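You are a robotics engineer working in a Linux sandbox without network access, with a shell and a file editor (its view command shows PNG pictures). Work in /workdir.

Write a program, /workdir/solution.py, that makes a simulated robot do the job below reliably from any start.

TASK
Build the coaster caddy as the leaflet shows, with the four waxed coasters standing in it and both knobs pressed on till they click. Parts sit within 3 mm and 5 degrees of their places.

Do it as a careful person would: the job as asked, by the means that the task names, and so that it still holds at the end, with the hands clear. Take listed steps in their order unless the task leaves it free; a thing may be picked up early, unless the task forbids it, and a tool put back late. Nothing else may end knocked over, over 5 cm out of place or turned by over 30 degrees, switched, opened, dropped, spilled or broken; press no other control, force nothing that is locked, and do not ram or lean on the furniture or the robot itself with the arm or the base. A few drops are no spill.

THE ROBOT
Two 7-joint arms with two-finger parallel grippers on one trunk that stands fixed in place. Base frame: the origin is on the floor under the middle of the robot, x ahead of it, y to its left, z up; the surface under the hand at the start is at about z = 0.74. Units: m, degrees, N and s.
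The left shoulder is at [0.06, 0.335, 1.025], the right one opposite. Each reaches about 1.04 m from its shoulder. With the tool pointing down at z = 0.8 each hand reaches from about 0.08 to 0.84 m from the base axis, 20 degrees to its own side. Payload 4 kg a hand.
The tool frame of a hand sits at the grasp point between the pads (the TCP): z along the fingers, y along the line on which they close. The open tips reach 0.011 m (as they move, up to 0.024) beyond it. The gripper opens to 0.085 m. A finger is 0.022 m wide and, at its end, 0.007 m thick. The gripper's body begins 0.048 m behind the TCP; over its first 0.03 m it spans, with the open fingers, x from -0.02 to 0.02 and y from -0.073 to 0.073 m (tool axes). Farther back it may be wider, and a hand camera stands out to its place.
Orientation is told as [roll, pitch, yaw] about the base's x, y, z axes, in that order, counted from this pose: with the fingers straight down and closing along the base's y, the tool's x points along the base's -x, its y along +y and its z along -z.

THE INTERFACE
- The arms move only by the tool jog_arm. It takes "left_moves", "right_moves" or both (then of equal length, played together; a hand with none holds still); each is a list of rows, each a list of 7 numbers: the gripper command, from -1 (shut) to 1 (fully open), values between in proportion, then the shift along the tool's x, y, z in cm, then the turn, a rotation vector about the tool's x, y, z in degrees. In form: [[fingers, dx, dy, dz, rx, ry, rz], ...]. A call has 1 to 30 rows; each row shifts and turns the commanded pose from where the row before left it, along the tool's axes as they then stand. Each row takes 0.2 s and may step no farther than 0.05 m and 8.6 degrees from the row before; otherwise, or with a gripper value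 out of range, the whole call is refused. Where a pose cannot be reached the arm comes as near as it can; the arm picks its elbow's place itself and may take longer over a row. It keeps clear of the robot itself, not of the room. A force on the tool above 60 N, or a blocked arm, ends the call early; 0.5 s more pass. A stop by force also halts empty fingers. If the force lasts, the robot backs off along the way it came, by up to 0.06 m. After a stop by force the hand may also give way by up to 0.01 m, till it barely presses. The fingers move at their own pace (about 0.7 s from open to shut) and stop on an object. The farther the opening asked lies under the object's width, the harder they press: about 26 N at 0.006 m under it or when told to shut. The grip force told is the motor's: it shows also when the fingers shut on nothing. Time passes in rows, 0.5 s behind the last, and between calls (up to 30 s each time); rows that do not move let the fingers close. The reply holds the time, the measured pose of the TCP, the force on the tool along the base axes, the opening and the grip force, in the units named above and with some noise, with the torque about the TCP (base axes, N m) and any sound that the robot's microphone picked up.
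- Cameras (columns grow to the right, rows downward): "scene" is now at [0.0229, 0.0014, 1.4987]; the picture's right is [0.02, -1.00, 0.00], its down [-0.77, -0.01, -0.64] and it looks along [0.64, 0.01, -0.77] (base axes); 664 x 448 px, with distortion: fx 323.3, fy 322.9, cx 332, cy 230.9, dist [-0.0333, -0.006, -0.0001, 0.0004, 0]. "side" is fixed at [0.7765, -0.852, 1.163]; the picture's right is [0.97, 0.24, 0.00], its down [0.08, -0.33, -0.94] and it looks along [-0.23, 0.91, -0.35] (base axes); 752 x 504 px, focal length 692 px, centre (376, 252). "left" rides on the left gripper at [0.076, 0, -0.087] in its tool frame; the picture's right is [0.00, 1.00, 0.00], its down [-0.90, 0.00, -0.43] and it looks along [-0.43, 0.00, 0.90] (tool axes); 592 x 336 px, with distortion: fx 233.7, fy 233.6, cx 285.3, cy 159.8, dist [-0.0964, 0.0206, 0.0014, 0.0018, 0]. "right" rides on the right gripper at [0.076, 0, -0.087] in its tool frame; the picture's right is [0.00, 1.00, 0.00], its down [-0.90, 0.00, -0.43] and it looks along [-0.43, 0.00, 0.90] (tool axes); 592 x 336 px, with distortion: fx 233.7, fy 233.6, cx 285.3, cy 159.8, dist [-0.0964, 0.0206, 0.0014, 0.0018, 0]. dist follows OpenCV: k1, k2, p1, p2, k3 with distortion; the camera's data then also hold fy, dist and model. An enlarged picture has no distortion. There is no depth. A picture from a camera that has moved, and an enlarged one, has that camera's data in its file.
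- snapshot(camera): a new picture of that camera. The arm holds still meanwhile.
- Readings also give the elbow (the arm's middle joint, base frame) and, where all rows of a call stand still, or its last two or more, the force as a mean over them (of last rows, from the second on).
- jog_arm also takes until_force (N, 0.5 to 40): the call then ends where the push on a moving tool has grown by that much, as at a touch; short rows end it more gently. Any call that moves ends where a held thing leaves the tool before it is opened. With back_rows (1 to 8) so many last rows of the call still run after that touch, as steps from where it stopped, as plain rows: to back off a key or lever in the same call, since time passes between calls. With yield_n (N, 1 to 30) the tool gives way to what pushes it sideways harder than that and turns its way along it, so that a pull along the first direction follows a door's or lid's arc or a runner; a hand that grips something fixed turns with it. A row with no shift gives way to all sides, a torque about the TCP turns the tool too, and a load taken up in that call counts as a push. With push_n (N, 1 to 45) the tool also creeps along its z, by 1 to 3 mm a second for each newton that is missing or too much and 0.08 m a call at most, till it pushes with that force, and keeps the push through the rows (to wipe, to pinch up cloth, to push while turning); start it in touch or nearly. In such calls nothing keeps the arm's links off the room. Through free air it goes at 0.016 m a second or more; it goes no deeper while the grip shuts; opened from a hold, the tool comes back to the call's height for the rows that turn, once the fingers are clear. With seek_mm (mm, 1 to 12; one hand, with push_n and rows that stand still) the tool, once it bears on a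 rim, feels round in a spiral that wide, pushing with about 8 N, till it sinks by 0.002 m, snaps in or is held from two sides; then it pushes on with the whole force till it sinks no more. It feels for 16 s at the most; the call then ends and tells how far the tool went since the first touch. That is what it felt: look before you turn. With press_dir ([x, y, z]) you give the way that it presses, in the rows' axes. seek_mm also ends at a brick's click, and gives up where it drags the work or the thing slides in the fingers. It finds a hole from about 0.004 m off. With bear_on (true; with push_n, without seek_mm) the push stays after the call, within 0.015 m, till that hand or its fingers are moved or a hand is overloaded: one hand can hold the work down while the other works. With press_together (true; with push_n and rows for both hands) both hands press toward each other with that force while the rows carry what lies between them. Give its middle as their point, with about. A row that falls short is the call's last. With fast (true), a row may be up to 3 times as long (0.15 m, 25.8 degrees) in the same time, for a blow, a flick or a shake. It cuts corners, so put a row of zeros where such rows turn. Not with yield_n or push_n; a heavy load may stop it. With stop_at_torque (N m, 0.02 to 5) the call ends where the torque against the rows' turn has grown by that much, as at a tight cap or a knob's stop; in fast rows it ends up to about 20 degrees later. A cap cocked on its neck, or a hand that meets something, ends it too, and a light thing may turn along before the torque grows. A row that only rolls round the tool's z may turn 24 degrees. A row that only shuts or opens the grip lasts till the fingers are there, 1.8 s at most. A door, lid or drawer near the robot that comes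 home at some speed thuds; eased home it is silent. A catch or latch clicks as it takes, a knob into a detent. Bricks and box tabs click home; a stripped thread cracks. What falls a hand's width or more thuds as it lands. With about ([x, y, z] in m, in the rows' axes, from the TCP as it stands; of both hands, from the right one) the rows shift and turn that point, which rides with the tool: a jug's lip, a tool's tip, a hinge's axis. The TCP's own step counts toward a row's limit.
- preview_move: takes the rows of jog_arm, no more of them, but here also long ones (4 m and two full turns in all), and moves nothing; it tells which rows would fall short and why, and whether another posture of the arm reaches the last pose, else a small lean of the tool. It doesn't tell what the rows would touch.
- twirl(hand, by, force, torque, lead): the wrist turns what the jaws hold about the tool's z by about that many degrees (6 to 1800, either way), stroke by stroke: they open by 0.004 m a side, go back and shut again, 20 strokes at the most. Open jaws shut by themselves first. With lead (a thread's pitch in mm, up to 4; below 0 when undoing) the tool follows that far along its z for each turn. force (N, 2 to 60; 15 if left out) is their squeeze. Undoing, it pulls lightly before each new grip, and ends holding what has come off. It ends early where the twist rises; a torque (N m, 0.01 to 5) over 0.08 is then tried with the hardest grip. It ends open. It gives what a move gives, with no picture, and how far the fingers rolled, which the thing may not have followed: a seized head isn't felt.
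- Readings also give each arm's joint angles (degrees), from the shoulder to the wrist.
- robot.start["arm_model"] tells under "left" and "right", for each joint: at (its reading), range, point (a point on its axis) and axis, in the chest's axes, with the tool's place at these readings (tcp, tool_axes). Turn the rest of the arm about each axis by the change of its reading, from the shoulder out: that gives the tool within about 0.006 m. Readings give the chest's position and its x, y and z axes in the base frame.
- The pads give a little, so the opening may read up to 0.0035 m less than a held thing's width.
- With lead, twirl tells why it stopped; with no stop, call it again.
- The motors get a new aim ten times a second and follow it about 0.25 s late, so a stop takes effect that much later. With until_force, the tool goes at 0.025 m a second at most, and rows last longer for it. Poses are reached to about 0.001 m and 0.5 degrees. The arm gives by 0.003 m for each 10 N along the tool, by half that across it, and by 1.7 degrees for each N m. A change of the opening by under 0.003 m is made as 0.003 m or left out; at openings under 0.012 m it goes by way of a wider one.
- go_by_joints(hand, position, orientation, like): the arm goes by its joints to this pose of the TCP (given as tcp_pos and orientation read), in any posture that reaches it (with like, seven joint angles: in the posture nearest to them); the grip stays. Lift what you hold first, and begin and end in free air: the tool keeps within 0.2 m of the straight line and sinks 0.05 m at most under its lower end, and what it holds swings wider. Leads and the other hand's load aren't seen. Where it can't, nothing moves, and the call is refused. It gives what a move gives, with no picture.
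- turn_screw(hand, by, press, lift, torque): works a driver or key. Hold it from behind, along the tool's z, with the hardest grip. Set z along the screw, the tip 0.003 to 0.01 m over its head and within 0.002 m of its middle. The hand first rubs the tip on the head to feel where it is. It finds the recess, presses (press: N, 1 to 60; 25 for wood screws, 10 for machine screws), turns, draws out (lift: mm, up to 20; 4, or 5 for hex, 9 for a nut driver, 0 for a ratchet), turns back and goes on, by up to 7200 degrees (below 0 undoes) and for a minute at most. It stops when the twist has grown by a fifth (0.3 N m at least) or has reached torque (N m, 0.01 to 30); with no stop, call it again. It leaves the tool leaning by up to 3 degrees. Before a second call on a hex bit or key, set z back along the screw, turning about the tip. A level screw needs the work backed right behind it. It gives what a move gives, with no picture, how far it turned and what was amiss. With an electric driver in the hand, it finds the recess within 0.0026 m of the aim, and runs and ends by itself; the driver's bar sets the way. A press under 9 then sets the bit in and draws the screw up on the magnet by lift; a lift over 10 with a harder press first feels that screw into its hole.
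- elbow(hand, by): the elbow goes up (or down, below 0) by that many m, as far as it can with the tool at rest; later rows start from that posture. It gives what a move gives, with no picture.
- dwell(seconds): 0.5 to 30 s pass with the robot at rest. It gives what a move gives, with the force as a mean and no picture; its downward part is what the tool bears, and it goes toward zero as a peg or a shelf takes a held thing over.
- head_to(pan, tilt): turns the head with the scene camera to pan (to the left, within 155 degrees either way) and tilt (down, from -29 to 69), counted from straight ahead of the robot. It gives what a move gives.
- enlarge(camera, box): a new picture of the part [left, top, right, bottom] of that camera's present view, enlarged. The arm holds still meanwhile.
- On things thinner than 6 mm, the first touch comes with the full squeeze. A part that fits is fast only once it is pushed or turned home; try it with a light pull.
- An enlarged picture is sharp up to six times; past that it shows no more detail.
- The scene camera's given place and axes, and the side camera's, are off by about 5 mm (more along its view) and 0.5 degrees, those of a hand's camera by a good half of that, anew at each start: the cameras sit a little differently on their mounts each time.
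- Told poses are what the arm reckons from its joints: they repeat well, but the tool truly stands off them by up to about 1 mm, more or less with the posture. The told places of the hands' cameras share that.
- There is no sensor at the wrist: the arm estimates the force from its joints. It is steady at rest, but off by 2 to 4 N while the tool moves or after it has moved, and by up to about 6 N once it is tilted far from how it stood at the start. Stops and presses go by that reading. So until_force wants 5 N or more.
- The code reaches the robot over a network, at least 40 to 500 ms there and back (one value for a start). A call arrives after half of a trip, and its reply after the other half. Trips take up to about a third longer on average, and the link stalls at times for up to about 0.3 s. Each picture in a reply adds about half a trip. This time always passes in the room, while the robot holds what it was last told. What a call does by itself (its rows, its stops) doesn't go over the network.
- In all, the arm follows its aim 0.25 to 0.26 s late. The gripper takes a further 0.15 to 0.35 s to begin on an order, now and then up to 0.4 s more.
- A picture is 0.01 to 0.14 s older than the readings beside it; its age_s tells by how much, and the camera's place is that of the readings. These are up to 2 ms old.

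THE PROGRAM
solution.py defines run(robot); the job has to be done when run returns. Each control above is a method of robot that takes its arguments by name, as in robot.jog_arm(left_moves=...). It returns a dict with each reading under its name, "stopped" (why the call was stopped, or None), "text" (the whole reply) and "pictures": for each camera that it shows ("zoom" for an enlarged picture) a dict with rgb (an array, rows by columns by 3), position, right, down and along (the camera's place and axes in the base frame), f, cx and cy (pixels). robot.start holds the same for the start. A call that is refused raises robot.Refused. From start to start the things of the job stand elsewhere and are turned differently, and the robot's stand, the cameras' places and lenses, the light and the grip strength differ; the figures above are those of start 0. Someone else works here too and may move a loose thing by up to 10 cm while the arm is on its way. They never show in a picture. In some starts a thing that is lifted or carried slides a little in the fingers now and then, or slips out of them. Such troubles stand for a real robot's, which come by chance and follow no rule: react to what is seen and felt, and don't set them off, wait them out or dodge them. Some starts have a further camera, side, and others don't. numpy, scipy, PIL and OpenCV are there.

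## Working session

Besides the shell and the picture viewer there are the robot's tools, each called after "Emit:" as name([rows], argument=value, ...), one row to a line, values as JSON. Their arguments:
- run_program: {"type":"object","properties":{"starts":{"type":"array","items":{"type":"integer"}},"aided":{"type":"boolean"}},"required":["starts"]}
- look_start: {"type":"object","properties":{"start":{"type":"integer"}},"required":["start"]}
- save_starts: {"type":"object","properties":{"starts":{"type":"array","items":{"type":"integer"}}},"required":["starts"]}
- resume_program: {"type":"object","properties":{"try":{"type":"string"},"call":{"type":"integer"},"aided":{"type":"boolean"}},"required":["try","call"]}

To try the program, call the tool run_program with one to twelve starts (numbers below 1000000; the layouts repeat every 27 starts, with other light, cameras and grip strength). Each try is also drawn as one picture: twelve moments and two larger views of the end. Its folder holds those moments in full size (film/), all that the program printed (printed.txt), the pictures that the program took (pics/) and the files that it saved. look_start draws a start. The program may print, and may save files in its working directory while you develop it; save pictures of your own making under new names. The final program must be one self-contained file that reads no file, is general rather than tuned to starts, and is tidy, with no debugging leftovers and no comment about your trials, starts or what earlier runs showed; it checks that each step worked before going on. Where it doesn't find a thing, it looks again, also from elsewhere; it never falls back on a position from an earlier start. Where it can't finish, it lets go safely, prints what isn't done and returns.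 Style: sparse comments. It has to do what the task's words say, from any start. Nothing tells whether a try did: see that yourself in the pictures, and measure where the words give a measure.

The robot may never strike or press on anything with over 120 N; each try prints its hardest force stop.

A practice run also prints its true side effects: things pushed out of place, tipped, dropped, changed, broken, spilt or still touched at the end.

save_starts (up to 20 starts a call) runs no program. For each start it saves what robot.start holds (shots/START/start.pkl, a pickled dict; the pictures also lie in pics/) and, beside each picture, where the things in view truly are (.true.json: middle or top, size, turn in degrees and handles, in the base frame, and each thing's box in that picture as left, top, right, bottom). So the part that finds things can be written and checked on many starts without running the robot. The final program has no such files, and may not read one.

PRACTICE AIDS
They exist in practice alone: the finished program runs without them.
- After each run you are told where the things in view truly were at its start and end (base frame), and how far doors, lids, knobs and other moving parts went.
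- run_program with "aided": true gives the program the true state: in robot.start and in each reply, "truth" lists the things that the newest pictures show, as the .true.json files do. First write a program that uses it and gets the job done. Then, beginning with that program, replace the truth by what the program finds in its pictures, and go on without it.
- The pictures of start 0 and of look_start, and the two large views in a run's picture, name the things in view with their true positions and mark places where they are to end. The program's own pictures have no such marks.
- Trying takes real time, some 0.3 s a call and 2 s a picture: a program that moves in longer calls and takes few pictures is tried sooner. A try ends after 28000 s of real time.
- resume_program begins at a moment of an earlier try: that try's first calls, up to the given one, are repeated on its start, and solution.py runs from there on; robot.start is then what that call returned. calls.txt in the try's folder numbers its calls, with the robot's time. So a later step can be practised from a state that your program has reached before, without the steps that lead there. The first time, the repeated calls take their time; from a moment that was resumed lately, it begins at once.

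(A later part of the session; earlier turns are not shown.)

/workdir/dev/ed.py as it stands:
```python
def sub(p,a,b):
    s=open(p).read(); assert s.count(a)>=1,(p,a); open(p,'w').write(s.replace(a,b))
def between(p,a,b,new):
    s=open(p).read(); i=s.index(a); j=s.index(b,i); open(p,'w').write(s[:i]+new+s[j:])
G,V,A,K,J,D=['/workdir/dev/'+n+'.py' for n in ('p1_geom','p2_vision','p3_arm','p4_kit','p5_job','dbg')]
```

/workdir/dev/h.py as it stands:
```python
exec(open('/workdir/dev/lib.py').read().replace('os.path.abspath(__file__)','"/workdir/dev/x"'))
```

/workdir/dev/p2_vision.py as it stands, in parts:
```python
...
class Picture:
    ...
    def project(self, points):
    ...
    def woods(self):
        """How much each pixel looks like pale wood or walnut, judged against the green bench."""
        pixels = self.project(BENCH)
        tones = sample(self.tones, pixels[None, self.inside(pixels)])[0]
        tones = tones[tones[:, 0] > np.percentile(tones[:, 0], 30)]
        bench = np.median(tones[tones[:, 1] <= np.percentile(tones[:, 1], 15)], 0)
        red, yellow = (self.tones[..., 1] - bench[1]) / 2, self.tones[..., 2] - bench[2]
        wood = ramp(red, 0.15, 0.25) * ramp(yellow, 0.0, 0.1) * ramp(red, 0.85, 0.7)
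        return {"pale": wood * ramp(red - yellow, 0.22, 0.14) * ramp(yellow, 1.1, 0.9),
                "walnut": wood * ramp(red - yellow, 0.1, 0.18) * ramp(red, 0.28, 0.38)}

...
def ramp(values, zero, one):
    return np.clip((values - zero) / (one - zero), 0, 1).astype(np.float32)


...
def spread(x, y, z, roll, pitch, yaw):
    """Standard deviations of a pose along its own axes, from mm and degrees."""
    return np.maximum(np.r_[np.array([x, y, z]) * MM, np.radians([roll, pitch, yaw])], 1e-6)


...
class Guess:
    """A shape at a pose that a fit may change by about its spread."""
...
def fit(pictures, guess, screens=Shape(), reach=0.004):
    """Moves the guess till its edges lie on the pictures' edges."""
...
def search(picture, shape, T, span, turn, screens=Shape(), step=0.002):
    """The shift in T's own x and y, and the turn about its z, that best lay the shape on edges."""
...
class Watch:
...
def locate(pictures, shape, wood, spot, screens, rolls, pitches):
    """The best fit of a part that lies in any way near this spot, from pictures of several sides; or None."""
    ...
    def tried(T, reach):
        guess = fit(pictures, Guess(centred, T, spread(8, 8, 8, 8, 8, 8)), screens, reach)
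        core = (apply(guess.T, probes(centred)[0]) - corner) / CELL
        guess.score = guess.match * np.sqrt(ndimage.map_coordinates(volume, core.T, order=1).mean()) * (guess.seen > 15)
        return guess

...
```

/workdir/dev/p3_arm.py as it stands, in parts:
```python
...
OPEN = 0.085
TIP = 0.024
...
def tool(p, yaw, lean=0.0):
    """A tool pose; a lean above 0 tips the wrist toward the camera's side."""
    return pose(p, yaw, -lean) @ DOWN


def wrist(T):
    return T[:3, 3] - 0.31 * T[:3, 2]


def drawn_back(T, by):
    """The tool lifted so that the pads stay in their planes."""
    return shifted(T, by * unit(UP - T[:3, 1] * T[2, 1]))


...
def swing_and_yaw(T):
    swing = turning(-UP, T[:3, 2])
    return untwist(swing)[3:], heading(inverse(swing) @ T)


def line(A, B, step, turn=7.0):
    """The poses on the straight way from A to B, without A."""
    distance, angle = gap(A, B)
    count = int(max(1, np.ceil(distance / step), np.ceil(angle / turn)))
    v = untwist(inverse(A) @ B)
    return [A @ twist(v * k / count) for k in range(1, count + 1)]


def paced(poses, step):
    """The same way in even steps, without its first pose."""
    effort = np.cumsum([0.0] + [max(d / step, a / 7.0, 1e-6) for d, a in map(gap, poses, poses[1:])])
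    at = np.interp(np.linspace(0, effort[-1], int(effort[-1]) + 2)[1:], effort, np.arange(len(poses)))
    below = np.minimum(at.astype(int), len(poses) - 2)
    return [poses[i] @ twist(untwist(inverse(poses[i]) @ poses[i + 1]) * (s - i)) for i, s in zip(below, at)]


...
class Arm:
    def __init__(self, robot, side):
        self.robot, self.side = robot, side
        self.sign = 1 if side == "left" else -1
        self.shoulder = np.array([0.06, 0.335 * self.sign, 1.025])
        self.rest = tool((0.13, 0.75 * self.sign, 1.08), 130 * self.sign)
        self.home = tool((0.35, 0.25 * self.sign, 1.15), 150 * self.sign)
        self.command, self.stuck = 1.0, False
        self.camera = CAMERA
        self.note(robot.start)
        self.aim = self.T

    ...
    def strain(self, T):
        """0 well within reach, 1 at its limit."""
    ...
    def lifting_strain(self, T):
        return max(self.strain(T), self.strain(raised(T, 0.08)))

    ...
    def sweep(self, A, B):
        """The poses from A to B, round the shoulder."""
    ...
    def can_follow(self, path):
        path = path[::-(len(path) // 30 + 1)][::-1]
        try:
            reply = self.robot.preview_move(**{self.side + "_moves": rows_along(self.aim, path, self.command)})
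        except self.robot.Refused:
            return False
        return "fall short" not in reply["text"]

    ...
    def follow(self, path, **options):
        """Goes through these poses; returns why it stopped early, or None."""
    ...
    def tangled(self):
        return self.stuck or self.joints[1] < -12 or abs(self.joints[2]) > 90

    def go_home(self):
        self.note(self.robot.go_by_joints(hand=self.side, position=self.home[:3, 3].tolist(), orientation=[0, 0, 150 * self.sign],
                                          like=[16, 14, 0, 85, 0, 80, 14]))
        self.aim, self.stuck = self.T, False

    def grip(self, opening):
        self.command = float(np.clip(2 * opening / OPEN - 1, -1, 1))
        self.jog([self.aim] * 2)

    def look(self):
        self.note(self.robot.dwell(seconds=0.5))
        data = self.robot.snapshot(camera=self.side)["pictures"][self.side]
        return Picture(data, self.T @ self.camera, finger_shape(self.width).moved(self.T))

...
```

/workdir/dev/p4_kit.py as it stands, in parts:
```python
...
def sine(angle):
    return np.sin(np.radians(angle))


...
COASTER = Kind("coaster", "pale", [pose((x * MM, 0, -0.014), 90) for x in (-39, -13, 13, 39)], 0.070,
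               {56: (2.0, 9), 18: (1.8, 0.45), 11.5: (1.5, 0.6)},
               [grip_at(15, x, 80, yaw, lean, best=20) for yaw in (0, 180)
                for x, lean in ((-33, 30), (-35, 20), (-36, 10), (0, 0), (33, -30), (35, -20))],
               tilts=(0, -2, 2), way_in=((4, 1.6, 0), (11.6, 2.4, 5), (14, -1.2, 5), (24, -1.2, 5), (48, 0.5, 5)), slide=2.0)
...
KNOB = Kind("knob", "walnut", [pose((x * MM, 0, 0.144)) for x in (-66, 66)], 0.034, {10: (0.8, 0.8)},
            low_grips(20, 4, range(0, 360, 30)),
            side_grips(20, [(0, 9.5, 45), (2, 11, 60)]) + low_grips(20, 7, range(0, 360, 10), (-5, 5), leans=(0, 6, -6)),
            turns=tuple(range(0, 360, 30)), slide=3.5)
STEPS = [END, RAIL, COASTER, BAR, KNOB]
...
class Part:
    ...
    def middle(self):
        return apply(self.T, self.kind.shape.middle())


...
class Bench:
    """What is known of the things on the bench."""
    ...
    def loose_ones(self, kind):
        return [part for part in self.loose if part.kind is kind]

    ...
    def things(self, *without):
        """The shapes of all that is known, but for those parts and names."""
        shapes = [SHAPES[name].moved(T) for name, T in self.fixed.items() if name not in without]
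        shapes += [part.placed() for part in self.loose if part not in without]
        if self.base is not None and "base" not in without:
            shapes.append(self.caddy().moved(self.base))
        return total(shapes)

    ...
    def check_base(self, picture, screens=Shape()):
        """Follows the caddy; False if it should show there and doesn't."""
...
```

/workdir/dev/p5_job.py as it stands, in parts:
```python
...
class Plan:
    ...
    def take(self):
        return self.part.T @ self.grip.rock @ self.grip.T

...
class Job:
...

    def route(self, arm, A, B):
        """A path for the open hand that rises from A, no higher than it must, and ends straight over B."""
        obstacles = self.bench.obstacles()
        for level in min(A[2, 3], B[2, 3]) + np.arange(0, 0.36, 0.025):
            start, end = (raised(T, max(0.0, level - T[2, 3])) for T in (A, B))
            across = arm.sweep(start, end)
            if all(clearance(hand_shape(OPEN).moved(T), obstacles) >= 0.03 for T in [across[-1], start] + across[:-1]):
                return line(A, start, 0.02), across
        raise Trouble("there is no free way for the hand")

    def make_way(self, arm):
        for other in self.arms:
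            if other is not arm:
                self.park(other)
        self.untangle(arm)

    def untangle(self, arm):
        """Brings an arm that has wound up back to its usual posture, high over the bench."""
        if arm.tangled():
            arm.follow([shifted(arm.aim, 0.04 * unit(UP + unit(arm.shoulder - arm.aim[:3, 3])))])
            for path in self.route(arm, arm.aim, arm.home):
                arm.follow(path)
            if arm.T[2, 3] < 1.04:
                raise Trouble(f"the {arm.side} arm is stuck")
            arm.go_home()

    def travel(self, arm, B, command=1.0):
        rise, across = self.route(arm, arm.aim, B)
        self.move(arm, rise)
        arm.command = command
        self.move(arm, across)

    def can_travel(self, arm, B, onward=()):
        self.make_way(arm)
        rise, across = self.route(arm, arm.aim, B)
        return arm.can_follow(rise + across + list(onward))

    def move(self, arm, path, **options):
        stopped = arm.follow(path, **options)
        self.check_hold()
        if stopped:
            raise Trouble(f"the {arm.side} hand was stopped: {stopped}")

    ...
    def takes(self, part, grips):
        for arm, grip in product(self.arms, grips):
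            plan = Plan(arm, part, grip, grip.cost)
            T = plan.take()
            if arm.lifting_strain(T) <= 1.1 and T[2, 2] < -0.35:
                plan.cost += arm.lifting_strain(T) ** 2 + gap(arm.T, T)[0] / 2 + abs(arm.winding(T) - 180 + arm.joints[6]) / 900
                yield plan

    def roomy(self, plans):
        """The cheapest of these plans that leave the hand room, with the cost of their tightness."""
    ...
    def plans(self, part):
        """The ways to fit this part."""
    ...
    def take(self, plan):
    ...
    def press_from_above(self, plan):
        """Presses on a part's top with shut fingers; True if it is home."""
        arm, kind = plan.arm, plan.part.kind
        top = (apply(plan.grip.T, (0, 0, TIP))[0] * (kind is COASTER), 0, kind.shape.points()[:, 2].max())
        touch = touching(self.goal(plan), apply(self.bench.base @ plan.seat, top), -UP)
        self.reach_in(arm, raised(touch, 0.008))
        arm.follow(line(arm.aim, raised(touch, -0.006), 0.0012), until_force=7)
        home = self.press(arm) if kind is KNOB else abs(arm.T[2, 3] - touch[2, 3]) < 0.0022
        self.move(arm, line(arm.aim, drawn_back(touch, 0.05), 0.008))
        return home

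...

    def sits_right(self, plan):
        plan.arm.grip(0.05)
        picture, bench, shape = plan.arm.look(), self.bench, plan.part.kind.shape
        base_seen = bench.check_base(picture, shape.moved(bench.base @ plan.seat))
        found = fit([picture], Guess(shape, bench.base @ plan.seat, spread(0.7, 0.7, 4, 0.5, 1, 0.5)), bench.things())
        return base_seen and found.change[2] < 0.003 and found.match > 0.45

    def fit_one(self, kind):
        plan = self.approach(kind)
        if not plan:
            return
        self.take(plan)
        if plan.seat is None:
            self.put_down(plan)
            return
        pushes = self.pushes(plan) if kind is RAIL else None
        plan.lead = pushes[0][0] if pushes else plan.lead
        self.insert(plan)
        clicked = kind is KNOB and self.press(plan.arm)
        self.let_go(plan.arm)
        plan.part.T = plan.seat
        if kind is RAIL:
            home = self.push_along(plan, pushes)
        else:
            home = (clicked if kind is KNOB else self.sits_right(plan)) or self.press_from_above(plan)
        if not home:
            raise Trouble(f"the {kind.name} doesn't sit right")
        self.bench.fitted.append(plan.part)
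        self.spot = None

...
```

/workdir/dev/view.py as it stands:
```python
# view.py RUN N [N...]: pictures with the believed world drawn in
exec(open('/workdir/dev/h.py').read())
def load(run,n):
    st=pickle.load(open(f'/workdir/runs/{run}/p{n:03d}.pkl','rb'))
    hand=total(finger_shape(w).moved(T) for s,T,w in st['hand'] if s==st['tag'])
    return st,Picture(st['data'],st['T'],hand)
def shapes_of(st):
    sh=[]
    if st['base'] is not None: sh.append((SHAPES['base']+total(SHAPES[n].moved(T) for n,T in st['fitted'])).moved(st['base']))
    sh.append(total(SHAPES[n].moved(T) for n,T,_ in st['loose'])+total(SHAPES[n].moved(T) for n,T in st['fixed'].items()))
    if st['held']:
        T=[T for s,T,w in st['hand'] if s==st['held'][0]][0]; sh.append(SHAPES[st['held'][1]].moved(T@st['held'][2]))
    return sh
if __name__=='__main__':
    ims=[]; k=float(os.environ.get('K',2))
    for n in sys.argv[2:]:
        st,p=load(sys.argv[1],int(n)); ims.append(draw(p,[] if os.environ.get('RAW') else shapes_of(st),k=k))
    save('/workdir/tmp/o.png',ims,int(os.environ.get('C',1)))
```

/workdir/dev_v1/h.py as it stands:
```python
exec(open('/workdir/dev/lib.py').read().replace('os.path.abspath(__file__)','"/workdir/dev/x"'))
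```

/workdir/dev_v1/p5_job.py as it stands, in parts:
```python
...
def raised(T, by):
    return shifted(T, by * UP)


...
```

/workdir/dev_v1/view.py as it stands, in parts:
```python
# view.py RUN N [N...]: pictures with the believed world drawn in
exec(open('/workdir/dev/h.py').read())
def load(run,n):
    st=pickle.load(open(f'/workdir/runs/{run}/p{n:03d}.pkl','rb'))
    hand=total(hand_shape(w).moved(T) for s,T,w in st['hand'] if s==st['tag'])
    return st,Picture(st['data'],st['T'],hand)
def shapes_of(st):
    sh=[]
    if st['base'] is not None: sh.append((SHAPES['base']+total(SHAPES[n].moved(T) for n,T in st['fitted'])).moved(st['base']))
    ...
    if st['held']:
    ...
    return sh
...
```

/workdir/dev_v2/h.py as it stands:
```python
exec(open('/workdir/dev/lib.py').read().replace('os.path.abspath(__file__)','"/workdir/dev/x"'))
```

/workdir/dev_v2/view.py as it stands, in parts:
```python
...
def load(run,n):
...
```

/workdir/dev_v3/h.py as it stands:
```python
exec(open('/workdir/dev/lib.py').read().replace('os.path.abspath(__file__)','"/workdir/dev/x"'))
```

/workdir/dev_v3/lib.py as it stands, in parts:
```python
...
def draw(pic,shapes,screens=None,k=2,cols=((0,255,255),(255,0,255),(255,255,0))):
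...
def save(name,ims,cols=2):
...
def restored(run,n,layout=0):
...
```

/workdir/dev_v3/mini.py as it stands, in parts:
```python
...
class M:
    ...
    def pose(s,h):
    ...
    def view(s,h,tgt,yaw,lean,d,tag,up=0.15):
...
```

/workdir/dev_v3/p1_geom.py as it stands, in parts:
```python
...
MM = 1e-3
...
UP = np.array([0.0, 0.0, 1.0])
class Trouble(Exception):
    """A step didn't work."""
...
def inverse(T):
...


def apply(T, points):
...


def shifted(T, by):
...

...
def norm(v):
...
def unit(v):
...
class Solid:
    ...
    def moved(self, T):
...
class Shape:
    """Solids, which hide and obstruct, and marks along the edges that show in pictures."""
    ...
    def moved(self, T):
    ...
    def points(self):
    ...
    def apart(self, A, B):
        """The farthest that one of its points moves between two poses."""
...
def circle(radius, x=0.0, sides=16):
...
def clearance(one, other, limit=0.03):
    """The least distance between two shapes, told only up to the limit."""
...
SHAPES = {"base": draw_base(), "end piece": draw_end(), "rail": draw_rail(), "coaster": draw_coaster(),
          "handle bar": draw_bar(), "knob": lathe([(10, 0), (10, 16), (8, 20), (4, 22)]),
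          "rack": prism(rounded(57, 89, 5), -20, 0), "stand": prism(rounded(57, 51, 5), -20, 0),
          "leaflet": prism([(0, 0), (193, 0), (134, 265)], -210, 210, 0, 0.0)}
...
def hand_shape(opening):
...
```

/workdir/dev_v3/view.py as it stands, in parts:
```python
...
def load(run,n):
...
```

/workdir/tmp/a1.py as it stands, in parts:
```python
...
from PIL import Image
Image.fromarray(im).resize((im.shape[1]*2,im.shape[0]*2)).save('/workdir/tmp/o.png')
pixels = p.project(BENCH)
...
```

```bash
cd /workdir && cat > tmp/e1.py <<'E'

def run(robot):
    def J(r, tag): print(tag, r["left_joint angles"], r["left_tcp_pos"], r["left_orientation"], r["left_elbow"], r.get("stopped"), [l for l in r["text"].split("\n") if not l.startswith(("left_", "right_", "chest", "head", "clock"))])
    J(robot.start, "start")
    for p, yaw, like in (([0.5, 0.3, 1.12], 150, [5, 28, 0, 66, 0, 86, 25]), ([0.5, 0.3, 1.12], 90, [5, 28, 0, 66, 0, 86, 85]), ([0.5, 0.3, 1.12], 150, None)):
        try:
            k = dict(like=like) if like else {}
            J(robot.go_by_joints(hand="left", position=p, orientation=[0, 0, yaw], **k), "joints")
        except robot.Refused as e:
            print("refused", e)
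    J(robot.elbow(hand="left", by=0.3), "elbow")
E
cat tmp/e1.py > solution.py; sed -n 150,158p runs/026_start17/calls.txt | cut -c1-150
```

```text
150 335.3 s enlarge
151 336.7 s jog_arm
152 337.8 s jog_arm
153 342.1 s jog_arm
154 347.6 s go_by_joints
155 348.0 s preview_move
156 349.1 s jog_arm
157 353.5 s jog_arm
158 354.9 s dwell
```

Emit:
resume_program(try="026_start17", call=156)

```text
start 17: the program ran to its end; ended at 364 s after 4 calls; force stops 0; side effects: none; picture: runs/027_start17/film.png
truly, at the start (base frame, m): caddy base middle [0.595, 0.102, 0.75], turned -48.0 degrees; waxed coaster middle [0.379, 0.307, 0.792], turned 45.0 degrees; waxed coaster middle [0.412, 0.274, 0.792], turned 45.0 degrees; waxed coaster middle [0.444, 0.242, 0.792], turned 45.0 degrees; waxed coaster middle [0.477, 0.209, 0.792], turned 45.0 degrees; caddy end piece middle [0.713, -0.027, 0.83], turned -45.0 degrees; caddy rail middle [0.351, 0.1, 0.751], turned 128.0 degrees; caddy end piece middle [0.758, -0.072, 0.83], turned -45.0 degrees; caddy rail middle [0.553, -0.043, 0.751], turned -56.0 degrees; caddy handle bar middle [0.702, -0.169, 0.746], turned 142.0 degrees; caddy knob middle [0.693, -0.231, 0.751], turned 40.0 degrees; caddy knob middle [0.852, -0.021, 0.751], turned -123.0 degrees; coaster caddy leaflet middle [0.74, 0.24, 0.873], turned -46.0 degrees
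truly, at the end (base frame, m): caddy base middle [0.595, 0.101, 0.75], turned -48.0 degrees; waxed coaster middle [0.379, 0.307, 0.792], turned 45.0 degrees; waxed coaster middle [0.412, 0.274, 0.792], turned 45.0 degrees; waxed coaster middle [0.444, 0.242, 0.792], turned 45.0 degrees; waxed coaster middle [0.477, 0.209, 0.792], turned 45.0 degrees; caddy end piece middle [0.551, 0.149, 0.831], turned -48.0 degrees; caddy rail middle [0.636, 0.137, 0.787], turned 133.0 degrees; caddy end piece middle [0.64, 0.052, 0.831], turned -48.0 degrees; caddy rail middle [0.555, 0.064, 0.787], turned -48.0 degrees; caddy handle bar middle [0.702, -0.169, 0.746], turned 142.0 degrees; caddy knob middle [0.693, -0.231, 0.751], turned 40.0 degrees; caddy knob middle [0.852, -0.021, 0.751], turned -123.0 degrees; coaster caddy leaflet middle [0.74, 0.24, 0.873], turned -46.0 degrees
start [-87.2, 1.2, -101.4, 87.6, 1.2, 92.7, 15.9] [0.3497, 0.2502, 1.1507] [0.0, -0.1, 150.0] [0.0469, 0.3331, 1.446] None ["left joints allow a turn about the tool's z of: [220.0, -190.0]"]
joints [2.8, 17.5, -1.4, 71.8, 0.4, 90.6, 25.8] [0.5, 0.3001, 1.12] [0.0, 0.0, 150.1] [0.187, 0.329, 1.4261] None []
joints [2.0, 17.5, -2.4, 71.8, 0.6, 90.6, 85.5] [0.4997, 0.2998, 1.1204] [-0.1, 0.1, 90.1] [0.1859, 0.331, 1.426] None []
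joints [20.9, 18.0, 25.6, 72.4, -7.8, 91.3, 33.7] [0.5, 0.3001, 1.1202] [0.1, 0.0, 149.8] [0.186, 0.2879, 1.424] None []
elbow [20.9, 18.0, 25.6, 72.4, -7.8, 91.3, 33.7] [0.5, 0.3001, 1.1202] [0.1, 0.0, 149.7] [0.186, 0.2879, 1.424] None ['left hand out of reach, approached as far as the arm can: row 1']
```

```bash
cd /workdir && cp -r dev dev_v4 && cat > tmp/e.py <<'E'
exec(open('/workdir/dev/ed.py').read())
sub(V,'''        wood = ramp(red, 0.15, 0.25) * ramp(yellow, 0.0, 0.1) * ramp(red, 0.85, 0.7)
''','''        overexposed = ramp(self.rgb[..., 0], 250, 258)
        wood = np.maximum(ramp(red, 0.15, 0.25), overexposed) * ramp(yellow, 0.0, 0.1) * ramp(red, 0.85, 0.7)
''')
sub(A,'''self.home = tool((0.35, 0.25 * self.sign, 1.15), 150 * self.sign)''','''self.home = tool((0.47, 0.22 * self.sign, 1.14), 150 * self.sign)''')
sub(A,'like=[16, 14, 0, 85, 0, 80, 14]','like=[15, 16, 0, 72, 0, 92, 15]')
sub(A,'''        path = path[::-(len(path) // 30 + 1)][::-1]
''','''        pieces = np.array_split(np.arange(len(path)), min(len(path), 29))
        path = [path[max(piece, key=lambda i: self.strain(path[i]))] for piece in pieces] + path[-1:]
''')
between(J,'    def route(self, arm, A, B):','    def make_way','''    def route(self, arm, B, margin=0.03):
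        """A path for the open hand that rises no higher than it must and ends straight over B."""
        obstacles, hand = self.bench.obstacles(), hand_shape(OPEN)
        way = [arm.aim] + arm.sweep(arm.aim, B)
        need = []
        for T in way:
            while clearance(hand.moved(T), obstacles, margin) < margin:
                T = raised(T, 0.015)
            need.append(T[2, 3])
        need = np.minimum(np.maximum.accumulate(need), np.maximum.accumulate(need[::-1])[::-1])
        way = [raised(T, z - T[2, 3]) for T, z in zip(way, ndimage.maximum_filter1d(need, 3))]
        return line(arm.aim, way[0], 0.02), paced(way, margin + 0.005)

''')
between(J,'    def untangle(self, arm):','    def move(self','''    def untangle(self, arm):
        """Brings an arm that has wound up back to its usual posture, high over the bench."""
        if arm.tangled():
            arm.follow([shifted(arm.aim, 0.04 * unit(UP + unit(arm.shoulder - arm.aim[:3, 3])))])
            for path in self.route(arm, arm.home):
                arm.follow(path)
            if arm.T[2, 3] < 1.06:
                raise Trouble(f"the {arm.side} arm is stuck")
            arm.go_home()

    def way_to(self, arm, B, onward=()):
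        """A route to over B that the arm can follow, as well as these poses after it; or None."""
        self.make_way(arm)
        for margin in (0.03, 0.012):
            rise, across = self.route(arm, B, margin)
            if arm.can_follow(rise + across + list(onward)):
                return rise, across
        return None

    def travel(self, arm, B, command=1.0):
        rise, across = self.way_to(arm, B) or self.route(arm, B)
        self.move(arm, rise)
        arm.command = command
        self.move(arm, across)

''')
sub(J,'''        else:
            self.untangle(arm)
            self.travel(arm, arm.rest)
''','''        else:
            self.untangle(arm)
            self.go(arm, self.reachable_route(arm, arm.rest) or self.route(arm, arm.rest))
''')
E
grep -n "can_travel\|self.travel" dev/p5_job.py
```

```text
107:    def can_travel(self, arm, B, onward=()):
126:            self.travel(arm, arm.rest)
176:            if self.can_travel(arm, T):
177:                self.travel(arm, T)
280:            if self.can_travel(plan.arm, drawn_back(plan.take(), 0.06), [plan.take()] + on + [self.goal(plan)]):
307:                if self.can_travel(plan.arm, drawn_back(plan.take(), 0.06), [plan.take()] + on + [P @ plan.grip.T]):
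327:        self.travel(plan.arm, drawn_back(plan.take(), 0.06))
431:            self.travel(arm, T, -1.0)
```

```bash
cd /workdir && python3 - <<'E'
s=open('tmp/e.py').read()
i=s.index("sub(J,'''        else:\n            self.untangle(arm)")
s=s[:i]
s=s.replace('''        self.make_way(arm)
        for margin in (0.03, 0.012):''','''        for margin in (0.03, 0.012):''')
s=s.replace('''    def travel(self, arm, B, command=1.0):''','''    def can_travel(self, arm, B, onward=()):
        self.make_way(arm)
        return self.way_to(arm, B, onward) is not None

    def travel(self, arm, B, command=1.0):''')
s+='''
sub(J,"""            if arm.lifting_strain(T) <= 1.1 and T[2, 2] < -0.35:
""","""            if arm.lifting_strain(T) <= 1.1 and T[2, 2] < -0.35:
                plan.cost += 0.7 * self.tried.count((arm, grip))
""")
sub(J,"""        self.offsets = {}""","""        self.tried = []  # the arms and grips used since a part was last fitted
        self.offsets = {}""")
sub(J,"""        self.bench.fitted.append(plan.part)
        self.spot = None
""","""        self.bench.fitted.append(plan.part)
        self.spot, self.tried = None, []
""")
sub(J,"""        before, self.spot = plan.part.T, plan.part.middle()
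""","""        before, self.spot = plan.part.T, plan.part.middle()
        self.tried.append((plan.arm, plan.grip))
""")
'''
exec(s)
E
cat > tmp/r1.py <<'E'
exec(open('/workdir/dev/h.py').read())
job=restored('026_start2',324,2)
arm=job.arms[1]; arm.aim=arm.T=arm.home; arm.joints=[0]*6+[15]
part=job.bench.loose_ones(KNOB)[0]
t=time.time(); plans=sorted(job.roomy(job.takes(part,KNOB.grips+KNOB.spare_grips)),key=lambda p:p.cost); print(time.time()-t)
for p in plans[:8]:
    B=drawn_back(p.take(),0.06); out=[]
    for m in (0.03,0.012):
        t=time.time(); r,a=job.route(p.arm,B,m); out.append('z %.3f d %.3f n %d t %.1f'%(a[-1][2,3],max(norm(wrist(T)-p.arm.shoulder) for T in a),len(a),time.time()-t))
    print(p.arm.side,round(p.cost,2),swing_and_yaw(B),out)
E
python3 tmp/r1.py
```

```text
1.4632437229156494
right 1.88 (array([0., 0., 0.]), np.float64(140.00001647455744)) ['z 0.876 d 0.734 n 13 t 0.0', 'z 0.855 d 0.730 n 25 t 0.0']
right 2.06 (array([0., 0., 0.]), np.float64(130.00001647455744)) ['z 0.876 d 0.735 n 13 t 0.0', 'z 0.855 d 0.731 n 25 t 0.0']
right 2.74 (array([-0.05, -0.09,  0.  ]), np.float64(150.00001647455744)) ['z 0.915 d 0.722 n 12 t 0.0', 'z 0.862 d 0.709 n 25 t 0.0']
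right 2.92 (array([0., 0., 0.]), np.float64(150.00001647455744)) ['z 0.915 d 0.743 n 12 t 0.0', 'z 0.855 d 0.729 n 25 t 0.0']
```

```bash
cd /workdir && cat > tmp/s1.py <<'E'
exec(open('/workdir/dev/view.py').read().split("if __name__")[0])
import re
K={k.name:k for k in STEPS}
def bench_of(st):
    b=Bench(); b.base=st['base']; b.fixed=st['fixed']; b.rough=set(st['rough']); b.row=st['row']
    b.loose=[Part(K[n],T,r) for n,T,r in st['loose']]; b.fitted=[Part(K[n],T) for n,T in st['fitted']]
    return b
ZC={'end piece':.831,'coaster':.793,'handle bar':.898}
def cases(pats):
  for pat in pats:
    for d in sorted(glob.glob('/workdir/runs/%s*'%pat)):
        if not os.path.exists(d+'/log.txt'): continue
        for l in open(d+'/log.txt'):
            if ' PLAN ' in l:
                kind=re.search(r'PLAN (.*) (left|right) cost',l).group(1)
                m=re.search(r'seat \((\S+) (\S+) (\S+) \| \[(.*)\]\)',l)
                seat=m and pose(np.array([float(x) for x in m.groups()[:3]])*MM,float(m.group(4).split()[-1]))
            elif 'snapshot' in l: n=int(re.search(r'#(\d+)',l).group(1))
            elif 'fit sits_right' in l and kind in ZC:
                run=d.split('/')[-1]; st,p=load(run,n); b=bench_of(st)
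                c=apply(b.base@seat,SHAPES[kind].middle())
                ts=[t for t in st['truth'] or [] if kind in t['name'] and 'leaflet' not in t['name']]
                if not ts: continue
                t=min(ts,key=lambda t:norm(t['centre']-c))
                yield run,n,kind,seat,st,p,b,t['centre'][2]-ZC[kind]
if __name__=='__main__':
  for run,n,kind,seat,st,p,b,dz in cases(sys.argv[1:]):
    shape=SHAPES[kind]
    b.check_base(p,shape.moved(b.base@seat)); S=b.base@seat
    f=fit([p],Guess(shape,S,spread(0.7,0.7,0.7,0.5,0.5,0.5)),b.things(),0.002)
    alts=[]
    half=shape.points()[:,0].max()
    for z,a in [(0.005,0),(0.012,0),(0.02,0)]+[(half*sine(a),s*a) for a in (4,8.5) for s in (1,-1)]:
        g=fit([p],Guess(shape,S@pose((0,0,z),0,a),spread(2,0.7,2,0.5,2,0.5)),b.things(),0.004)
        if shape.apart(g.T,S)>0.004: alts.append(g.match)
    print(run,n,kind,'BAD' if abs(dz)>0.0025 else 'ok','%.0f'%(dz*1000),'m %.2f sup %.2f alt %.2f'%(f.match,f.support,max(alts,default=0)),flush=True)
E
(python3 tmp/s1.py 022 023 > tmp/s1a.txt &  python3 tmp/s1.py 025 026 > tmp/s1b.txt; wait); cat tmp/s1a.txt tmp/s1b.txt > tmp/s1.txt; grep BAD tmp/s1.txt; python3 - <<'E'
import numpy as np
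for kind in ('end piece','coaster','handle bar'):
    r=[(float(l.split(' m ')[1].split()[0]),float(l.split()[-1]),l.split()[0],l.split()[1]) for l in open('/workdir/tmp/s1.txt') if kind+' ok' in l]
    a=np.array([x[:2] for x in r]); print(kind,len(a),'match pct',np.percentile(a[:,0],[0,5,50]),'margin',np.percentile(a[:,0]-a[:,1],[0,2,5,50]),sorted(r,key=lambda x:x[0]-x[1])[:3])
E
```

```text
025_start19 66 end piece BAD 9 m 0.44 sup 0.66 alt 0.70
026_start14 293 coaster BAD 7 m 0.58 sup 0.88 alt 0.87
end piece 52 match pct [0.58   0.5955 0.66  ] margin [-0.05 -0.02 -0.02  0.03] [(0.59, 0.64, '025_start11', '48'), (0.62, 0.64, '023_start60', '44'), (0.71, 0.73, '025_start3', '26')]
coaster 67 match pct [0.56  0.693 0.8  ] margin [-0.17   -0.1072 -0.057   0.1   ] [(0.56, 0.73, '025_start66', '228'), (0.66, 0.78, '026_start15', '203'), (0.71, 0.79, '025_start66', '200')]
handle bar 17 match pct [0.57  0.634 0.74 ] margin [-4.00000000e-02 -2.40000000e-02  1.73472348e-18  5.00000000e-02] [(0.57, 0.61, '026_start65', '251'), (0.77, 0.76, '023_start58', '217'), (0.65, 0.63, '023_start60', '227')]
```

```bash
cd /workdir && cat > tmp/s2.py <<'E'
exec(open('/workdir/tmp/s1.py').read().split("if __name__")[0])
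want={('025_start66',228),('026_start15',203),('026_start14',293),('025_start66',200)}
ims=[]
for run,n,kind,seat,st,p,b,dz in cases(['025_start66','026_start15','026_start14']):
    if (run,n) in want:
        shape=SHAPES[kind]; b.check_base(p,shape.moved(b.base@seat)); S=b.base@seat
        im=draw(p,[shape.moved(S)],b.things(),k=3)[100:800,600:1150].copy(); cv2.putText(im,run+' %d'%n,(5,18),0,0.6,(255,255,0),2); ims.append(im)
save('tmp/o.png',ims,4)
E
python3 tmp/s2.py
```

```text
Traceback (most recent call last):
  File "/workdir/tmp/s2.py", line 1, in <module>
    exec(open('/workdir/tmp/s1.py').read().split("if __name__")[0])
    ~~~~^^^^^^^^^^^^^^^^^^^^^^^^^^^^^^^^^^^^^^^^^^^^^^^^^^^^^^^^^^^
  File "<string>", line 1
    exec(open('/workdir/dev/view.py').read().split("
                                                   ^
SyntaxError: unterminated string literal (detected at line 1)
```

View /workdir/tmp/o.png

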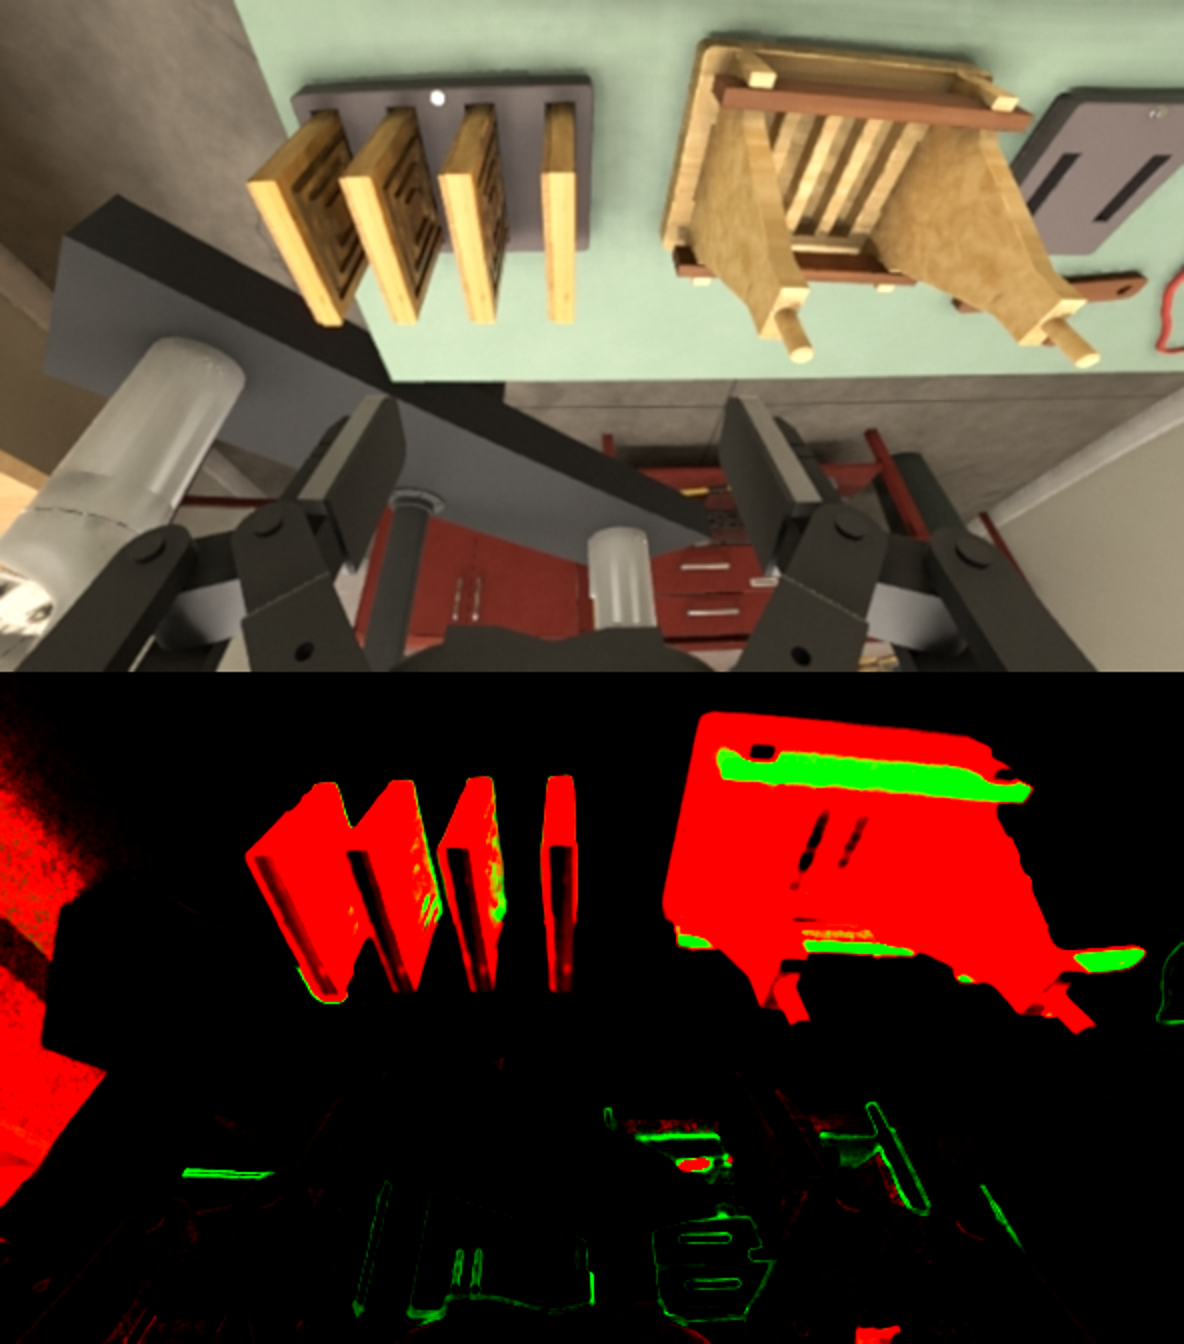

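```bash
cd /workdir && python3 - <<'E'
s=open('tmp/s1.py').read()
head=s[:s.rindex("if __name__=='__main__'")]
open('dev/tl.py','w').write(head)
s2=open('tmp/s2.py').read().split('\n',1)[1]
open('tmp/s2.py','w').write("exec(open('/workdir/dev/tl.py').read())\n"+s2.replace("save('tmp/o.png',ims,4)","save('tmp/o.png',[cv2.resize(i,None,fx=.65,fy=.65,interpolation=cv2.INTER_AREA) for i in ims],4)"))
E
python3 tmp/s2.py
```

```text
(no output)
```

View /workdir/tmp/o.png

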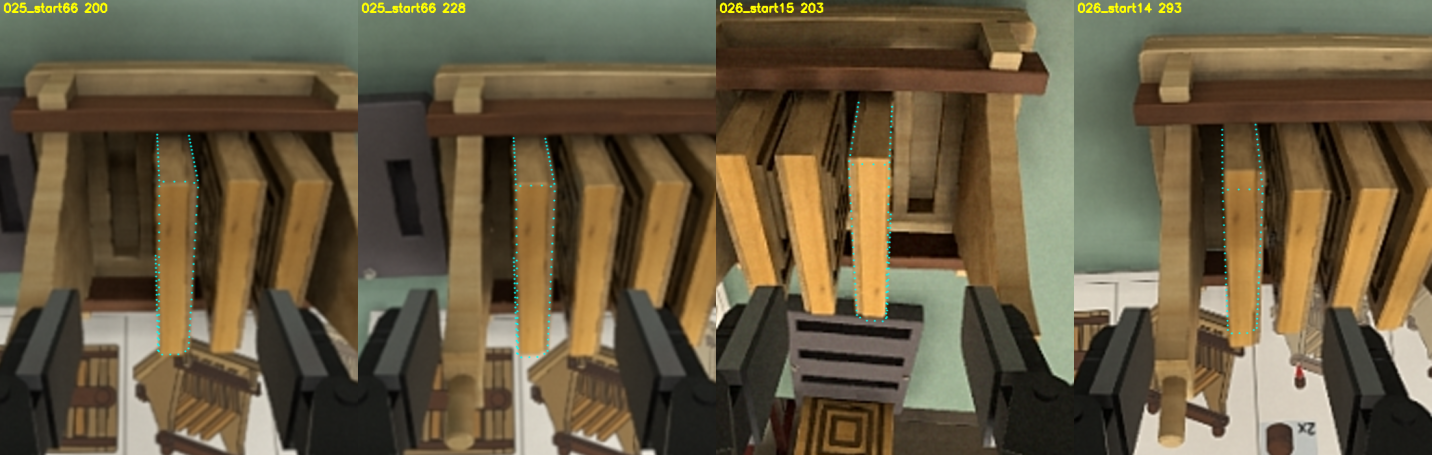

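```bash
cd /workdir && cat > tmp/s3.py <<'E'
exec(open('/workdir/dev/tl.py').read())
def judge(p,b,shape,S):
    f=fit([p],Guess(shape,S,spread(0.7,0.7,0.7,2,0.5,0.5)),b.things())
    ends=Shape(shape.solids,[shape.marks[abs(shape.marks['along'][:,1])>0.7]])
    g=fit([p],Guess(ends,f.T,spread(1,0,0.7,0,0.5,0)),b.things(),0.002)
    return f.match,g.match,g.support,g.seen,shape.apart(g.T,S)
for run,n,kind,seat,st,p,b,dz in cases(sys.argv[1:]):
    shape=SHAPES[kind]
    b.check_base(p,shape.moved(b.base@seat)); S=b.base@seat
    half=shape.points()[:,0].max()
    alts=[judge(p,b,shape,S@inverse(pose((0,0,z),0,a)))[1] for z,a in [(0.012,0)]+[(half*sine(a),s*a) for a in (7,) for s in (1,-1)]]
    print(run,n,kind.split()[0],'BAD' if abs(dz)>0.0025 else 'ok','%.2f %.2f %.2f %d %.4f'%judge(p,b,shape,S),*['%.2f'%a for a in alts],flush=True)
E
(python3 tmp/s3.py 023 025 > tmp/s1a.txt &  python3 tmp/s3.py 026 > tmp/s1b.txt; wait); cat tmp/s1a.txt tmp/s1b.txt > tmp/s1.txt; grep BAD tmp/s1.txt; python3 - <<'E'
import numpy as np
np.set_printoptions(precision=3,suppress=True,linewidth=150)
for kind in ('end','coaster','handle'):
    a=np.array([[float(x) for x in l.split()[4:]] for l in open('/workdir/tmp/s1.txt') if kind+' ok' in l])
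    print(kind,len(a)); print(np.percentile(a,[0,5,50,95,100],axis=0))
E
```

```text
025_start19 66 end BAD 0.46 0.32 0.55 22 0.0031 0.36 0.35 0.36
026_start14 293 coaster BAD 0.59 0.17 0.12 8 0.0016 0.59 0.20 0.15
end 52
[[ 0.58   0.61   0.7   16.     0.     0.33   0.15   0.16 ]
 [ 0.601  0.646  0.806 16.     0.     0.401  0.237  0.197]
 [ 0.66   0.755  0.95  18.     0.001  0.51   0.35   0.385]
 [ 0.744  0.879  1.    28.     0.002  0.933  0.634  0.593]
 [ 0.76   0.9    1.    28.     0.002  0.96   0.7    0.62 ]]
coaster 67
[[0.63  0.69  0.88  4.    0.    0.08  0.    0.   ]
 [0.683 0.74  0.88  8.    0.    0.11  0.053 0.   ]
 [0.8   0.86  1.    8.    0.001 0.19  0.27  0.1  ]
 [0.89  0.937 1.    8.    0.002 0.341 0.504 0.504]
 [0.92  0.97  1.    8.    0.002 0.52  0.82  0.72 ]]
handle 17
[[ 0.6    0.55   0.71   7.     0.001  0.     0.4    0.28 ]
 [ 0.648  0.614  0.758 11.8    0.001  0.     0.424  0.36 ]
 [ 0.74   0.75   0.88  16.     0.001  0.54   0.58   0.55 ]
 [ 0.84   0.898  1.    21.     0.002  0.602  0.716  0.662]
 [ 0.84   0.93   1.    25.     0.002  0.65   0.74   0.71 ]]
```

```bash
cd /workdir && cat > tmp/e.py <<'E'
exec(open('/workdir/dev/ed.py').read())
between(J,'    def sits_right(self, plan):','    def fit_one','''    def sits_right(self, plan):
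        """Whether the part shows in its seat; its cross edges tell the most about its height."""
        plan.arm.grip(0.05)
        picture, bench, shape = plan.arm.look(), self.bench, plan.part.kind.shape
        base_seen = bench.check_base(picture, shape.moved(bench.base @ plan.seat))
        whole = fit([picture], Guess(shape, bench.base @ plan.seat, spread(0.7, 0.7, 4, 2, 1, 0.5)), bench.things())
        across = Shape(shape.solids, [shape.marks[abs(shape.marks["along"][:, 1]) > 0.7]])
        ends = fit([picture], Guess(across, whole.T, spread(1, 0, 0.7, 0, 0.5, 0)), bench.things(), 0.002)
        return base_seen and whole.change[2] < 0.0025 and min(whole.match, ends.match) > 0.53

''')
sub(J,'''        else:
            home = (clicked if kind is KNOB else self.sits_right(plan)) or self.press_from_above(plan)
''','''        else:
            home = (clicked if kind is KNOB else self.sits_right(plan)) or (kind is not COASTER and self.press_from_above(plan))
''')
sub(J,'''        top = (apply(plan.grip.T, (0, 0, TIP))[0] * (kind is COASTER), 0, kind.shape.points()[:, 2].max())
''','''        top = kind.shape.points()[:, 2].max() * UP
''')
E
python3 tmp/e.py
cat >> dev/tl.py <<'E'
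def loc_cases(pats):
    for pat in pats:
        for d in sorted(glob.glob('/workdir/runs/%s*'%pat)):
            if not os.path.exists(d+'/log.txt'): continue
            run=d.split('/')[-1]; snaps=[]; count=0
            for l in open(d+'/log.txt'):
                m=re.search(r'#(\d+) snapshot (left|right)',l)
                if m and os.path.exists(d+'/p%03d.pkl'%int(m.group(1))): snaps.append(int(m.group(1)))
                elif 'STATE' in l or 'TROUBLE' in l or 'enlarge' in l: snaps=[]
                m=re.search(r'(LOCATED|COLLECT) (end piece|rail|coaster|handle bar|knob)',l)
                if m:
                    if len(snaps)>1 and count<2: yield run,m.group(2),snaps[-4:]
                    snaps=[]; count+=1
def load_case(run,kind,views):
    ld=[load(run,n) for n in views]; st=ld[-1][0]; b=bench_of(st); pics=[p for _,p in ld]
    for p in pics: b.check_base(p)
    spot=np.mean([apply(T,(0,0,0.15)) for s,_ in ld for side,T,w in s['hand'] if side==s['tag']],0) if st['spot'] is None else st['spot']
    known=[p.middle() for p in b.loose]+[apply(b.base,p.middle()) for p in b.fitted]
    ts={tuple(t['centre']):t for s,_ in ld for t in s['truth'] or [] if kind in t['name'] and 'leaflet' not in t['name']}
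    ts=[t for c,t in ts.items() if min(norm(np.array(known)-c))>0.008]
    t=min(ts,key=lambda t:norm(t['centre']-spot)) if ts else None
    return b,pics,spot,t
E
cat > tmp/l1.py <<'E'
exec(open('/workdir/dev/tl.py').read())
cs=list(loc_cases(['023','024','025','026']))
for i,(run,kind,views) in enumerate(cs):
    if i%2!=int(sys.argv[1]): continue
    b,pics,spot,t=load_case(run,kind,views); k=K[kind]
    rolls, pitches = (range(0, 360, 90), (0,)) if k is KNOB else (range(0, 360, 15), (0, -14, 14))
    t0=time.time(); f=locate(pics,k.shape,k.wood,spot,b.things(),rolls,pitches)
    c=f and apply(f.T,k.shape.middle())
    print(i,run,kind,views,t and (t['centre'],t['tilt']),'|',f and 'score %.2f match %.2f err %.0f'%(f.score,f.match,norm(c-t['centre'])*1000 if t else -1),'%.0fs'%(time.time()-t0),flush=True)
E
(python3 tmp/l1.py 0 > tmp/l1a.txt & python3 tmp/l1.py 1 > tmp/l1b.txt; wait); sort -n tmp/l1a.txt tmp/l1b.txt
```

```text
0 023_start57 end piece [29, 35, 40] ([0.591, -0.027, 0.831], 0) | score 0.41 match 0.60 err 228 10s
1 023_start57 end piece [51, 57, 63] ([0.591, -0.027, 0.831], 0) | score 0.12 match 0.26 err 562 6s
2 024_start0 rail [59, 65, 71, 76] ([0.6, -0.046, 0.745], 90) | score 0.64 match 0.69 err 1 7s
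3 024_start1 coaster [112, 118, 123, 128] ([0.299, 0.003, 0.787], 90) | score 0.64 match 0.64 err 1 13s
4 024_start11 coaster [296, 302, 307, 312] ([0.315, 0.066, 0.787], 90) | score 0.72 match 0.72 err 1 18s
5 024_start12 coaster [180, 186, 191, 196] ([0.343, 0.124, 0.798], 90) | score 0.63 match 0.65 err 1 16s
6 024_start3 coaster [166, 172, 177, 183] ([0.428, 0.157, 0.787], 90) | score 0.64 match 0.67 err 0 11s
7 024_start4 rail [112, 118, 123, 128] ([0.464, -0.277, 0.751], 0) | score 0.51 match 0.61 err 2 8s
8 024_start5 rail [86, 92, 97, 102] ([0.269, 0.019, 0.751], 0) | score 0.57 match 0.67 err 1 9s
9 024_start6 coaster [136, 141, 146, 151] ([0.544, 0.02, 0.818], 113) | score 0.17 match 0.36 err 314 8s
10 024_start7 coaster [145, 151, 156, 161] ([0.307, -0.019, 0.787], 90) | score 0.55 match 0.56 err 2 15s
11 024_start8 coaster [161, 166, 171, 176] ([0.494, -0.027, 0.761], 17) | score 0.36 match 0.41 err 2 14s
12 024_start9 end piece [20, 26, 31, 37] ([0.548, -0.176, 0.766], 89) | score 0.22 match 0.26 err 13 15s
13 025_start11 rail [79, 85, 90, 96] ([0.479, 0.056, 0.787], 0) | score 0.23 match 0.52 err 12 5s
14 025_start11 rail [106, 112, 117, 122] ([0.479, 0.056, 0.787], 0) | score 0.51 match 0.77 err 75 4s
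15 025_start19 rail [105, 111, 116, 121] ([0.65, 0.071, 0.792], 6) | score 0.20 match 0.52 err 1 7s
16 025_start19 rail [131, 137, 143] ([0.65, 0.071, 0.792], 6) | None 0s
17 025_start2 rail [102, 108, 113, 118] ([0.655, -0.038, 0.787], 0) | None 1s
18 025_start2 rail [128, 134, 140, 145] ([0.655, -0.038, 0.787], 0) | None 0s
19 025_start3 rail [80, 86, 91, 96] ([0.554, 0.021, 0.787], 0) | score 0.37 match 0.68 err 2 8s
20 025_start55 rail [115, 121, 126, 131] ([0.422, -0.024, 0.787], 0) | None 0s
21 025_start57 rail [78, 84, 89, 94] ([0.555, 0.021, 0.787], 0) | score 0.36 match 0.64 err 1 7s
22 025_start57 coaster [185, 191, 196, 202] ([0.606, 0.082, 0.787], 90) | score 0.35 match 0.41 err 9 11s
23 025_start58 rail [85, 91, 96, 102] ([0.483, -0.027, 0.787], 0) | score 0.14 match 0.29 err 36 4s
24 025_start58 rail [113, 119, 124, 129] ([0.483, -0.027, 0.787], 0) | score 0.47 match 0.69 err 135 5s
25 025_start63 rail [99, 104, 109, 114] ([0.542, -0.033, 0.787], 0) | score 0.49 match 0.78 err 1 8s
26 025_start63 knob [336, 342, 347, 352] ([0.494, -0.415, 0.75], 90) | score 0.75 match 0.78 err 1 6s
27 025_start65 rail [78, 84, 89, 95] ([0.479, 0.055, 0.787], 0) | score 0.35 match 0.73 err 1 5s
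28 025_start65 rail [105, 111, 116, 121] ([0.479, 0.055, 0.787], 0) | score 0.49 match 0.77 err 71 4s
29 025_start66 rail [110, 115, 120, 125] ([0.486, -0.166, 0.787], 0) | score 0.50 match 0.71 err 2 7s
30 025_start8 rail [142, 147, 152, 157] ([0.48, -0.182, 0.787], 0) | score 0.28 match 0.47 err 1 6s
31 025_start8 rail [168, 174, 179, 184] ([0.48, -0.182, 0.787], 0) | score 0.54 match 0.80 err 189 6s
32 026_start13 rail [99, 105, 110, 115] ([0.365, -0.052, 0.745], 90) | score 0.44 match 0.55 err 0 7s
33 026_start14 handle bar [313, 319, 324, 330] ([0.497, -0.142, 0.746], 0) | score 0.65 match 0.68 err 1 11s
34 026_start17 coaster [129, 135, 140, 145] ([0.477, 0.209, 0.792], 90) | score 0.20 match 0.28 err 27 9s
35 026_start17 coaster [159, 168, 177, 186] ([0.477, 0.209, 0.792], 90) | score 0.19 match 0.32 err 235 10s
36 026_start2 coaster [210, 219, 224, 230] ([0.477, -0.021, 0.787], 90) | score 0.65 match 0.67 err 1 16s
```

```bash
cd /workdir && cat > tmp/v1.py <<'E'
exec(open('/workdir/dev/tl.py').read())
cs=list(loc_cases(['023','024','025','026']))
ims=[]
for i in map(int,sys.argv[1:]):
    run,kind,views=cs[i]; b,pics,spot,t=load_case(run,kind,views)
    print(i,spot,t and t['centre'])
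    for p in (pics+pics)[:4]:
        im=draw(p,[b.things()],k=0.8) ; u=p.project(np.array([t['centre']]))[0]*0.8; cv2.circle(im,tuple(int(v) for v in u),4,(255,0,0),-1); cv2.putText(im,str(i),(5,18),0,0.6,(255,255,0),2); ims.append(im)
save('tmp/o.png',ims,4)
E
python3 tmp/v1.py 9 12 22 34 17
```

```text
9 [0.51 0.05 0.86] [0.544, 0.02, 0.818]
12 [ 0.51 -0.25  0.89] [0.548, -0.176, 0.766]
22 [0.56 0.08 0.86] [0.606, 0.082, 0.787]
34 [0.48 0.21 0.79] [0.477, 0.209, 0.792]
17 [0.6 0.  0.8] [0.655, -0.038, 0.787]
```

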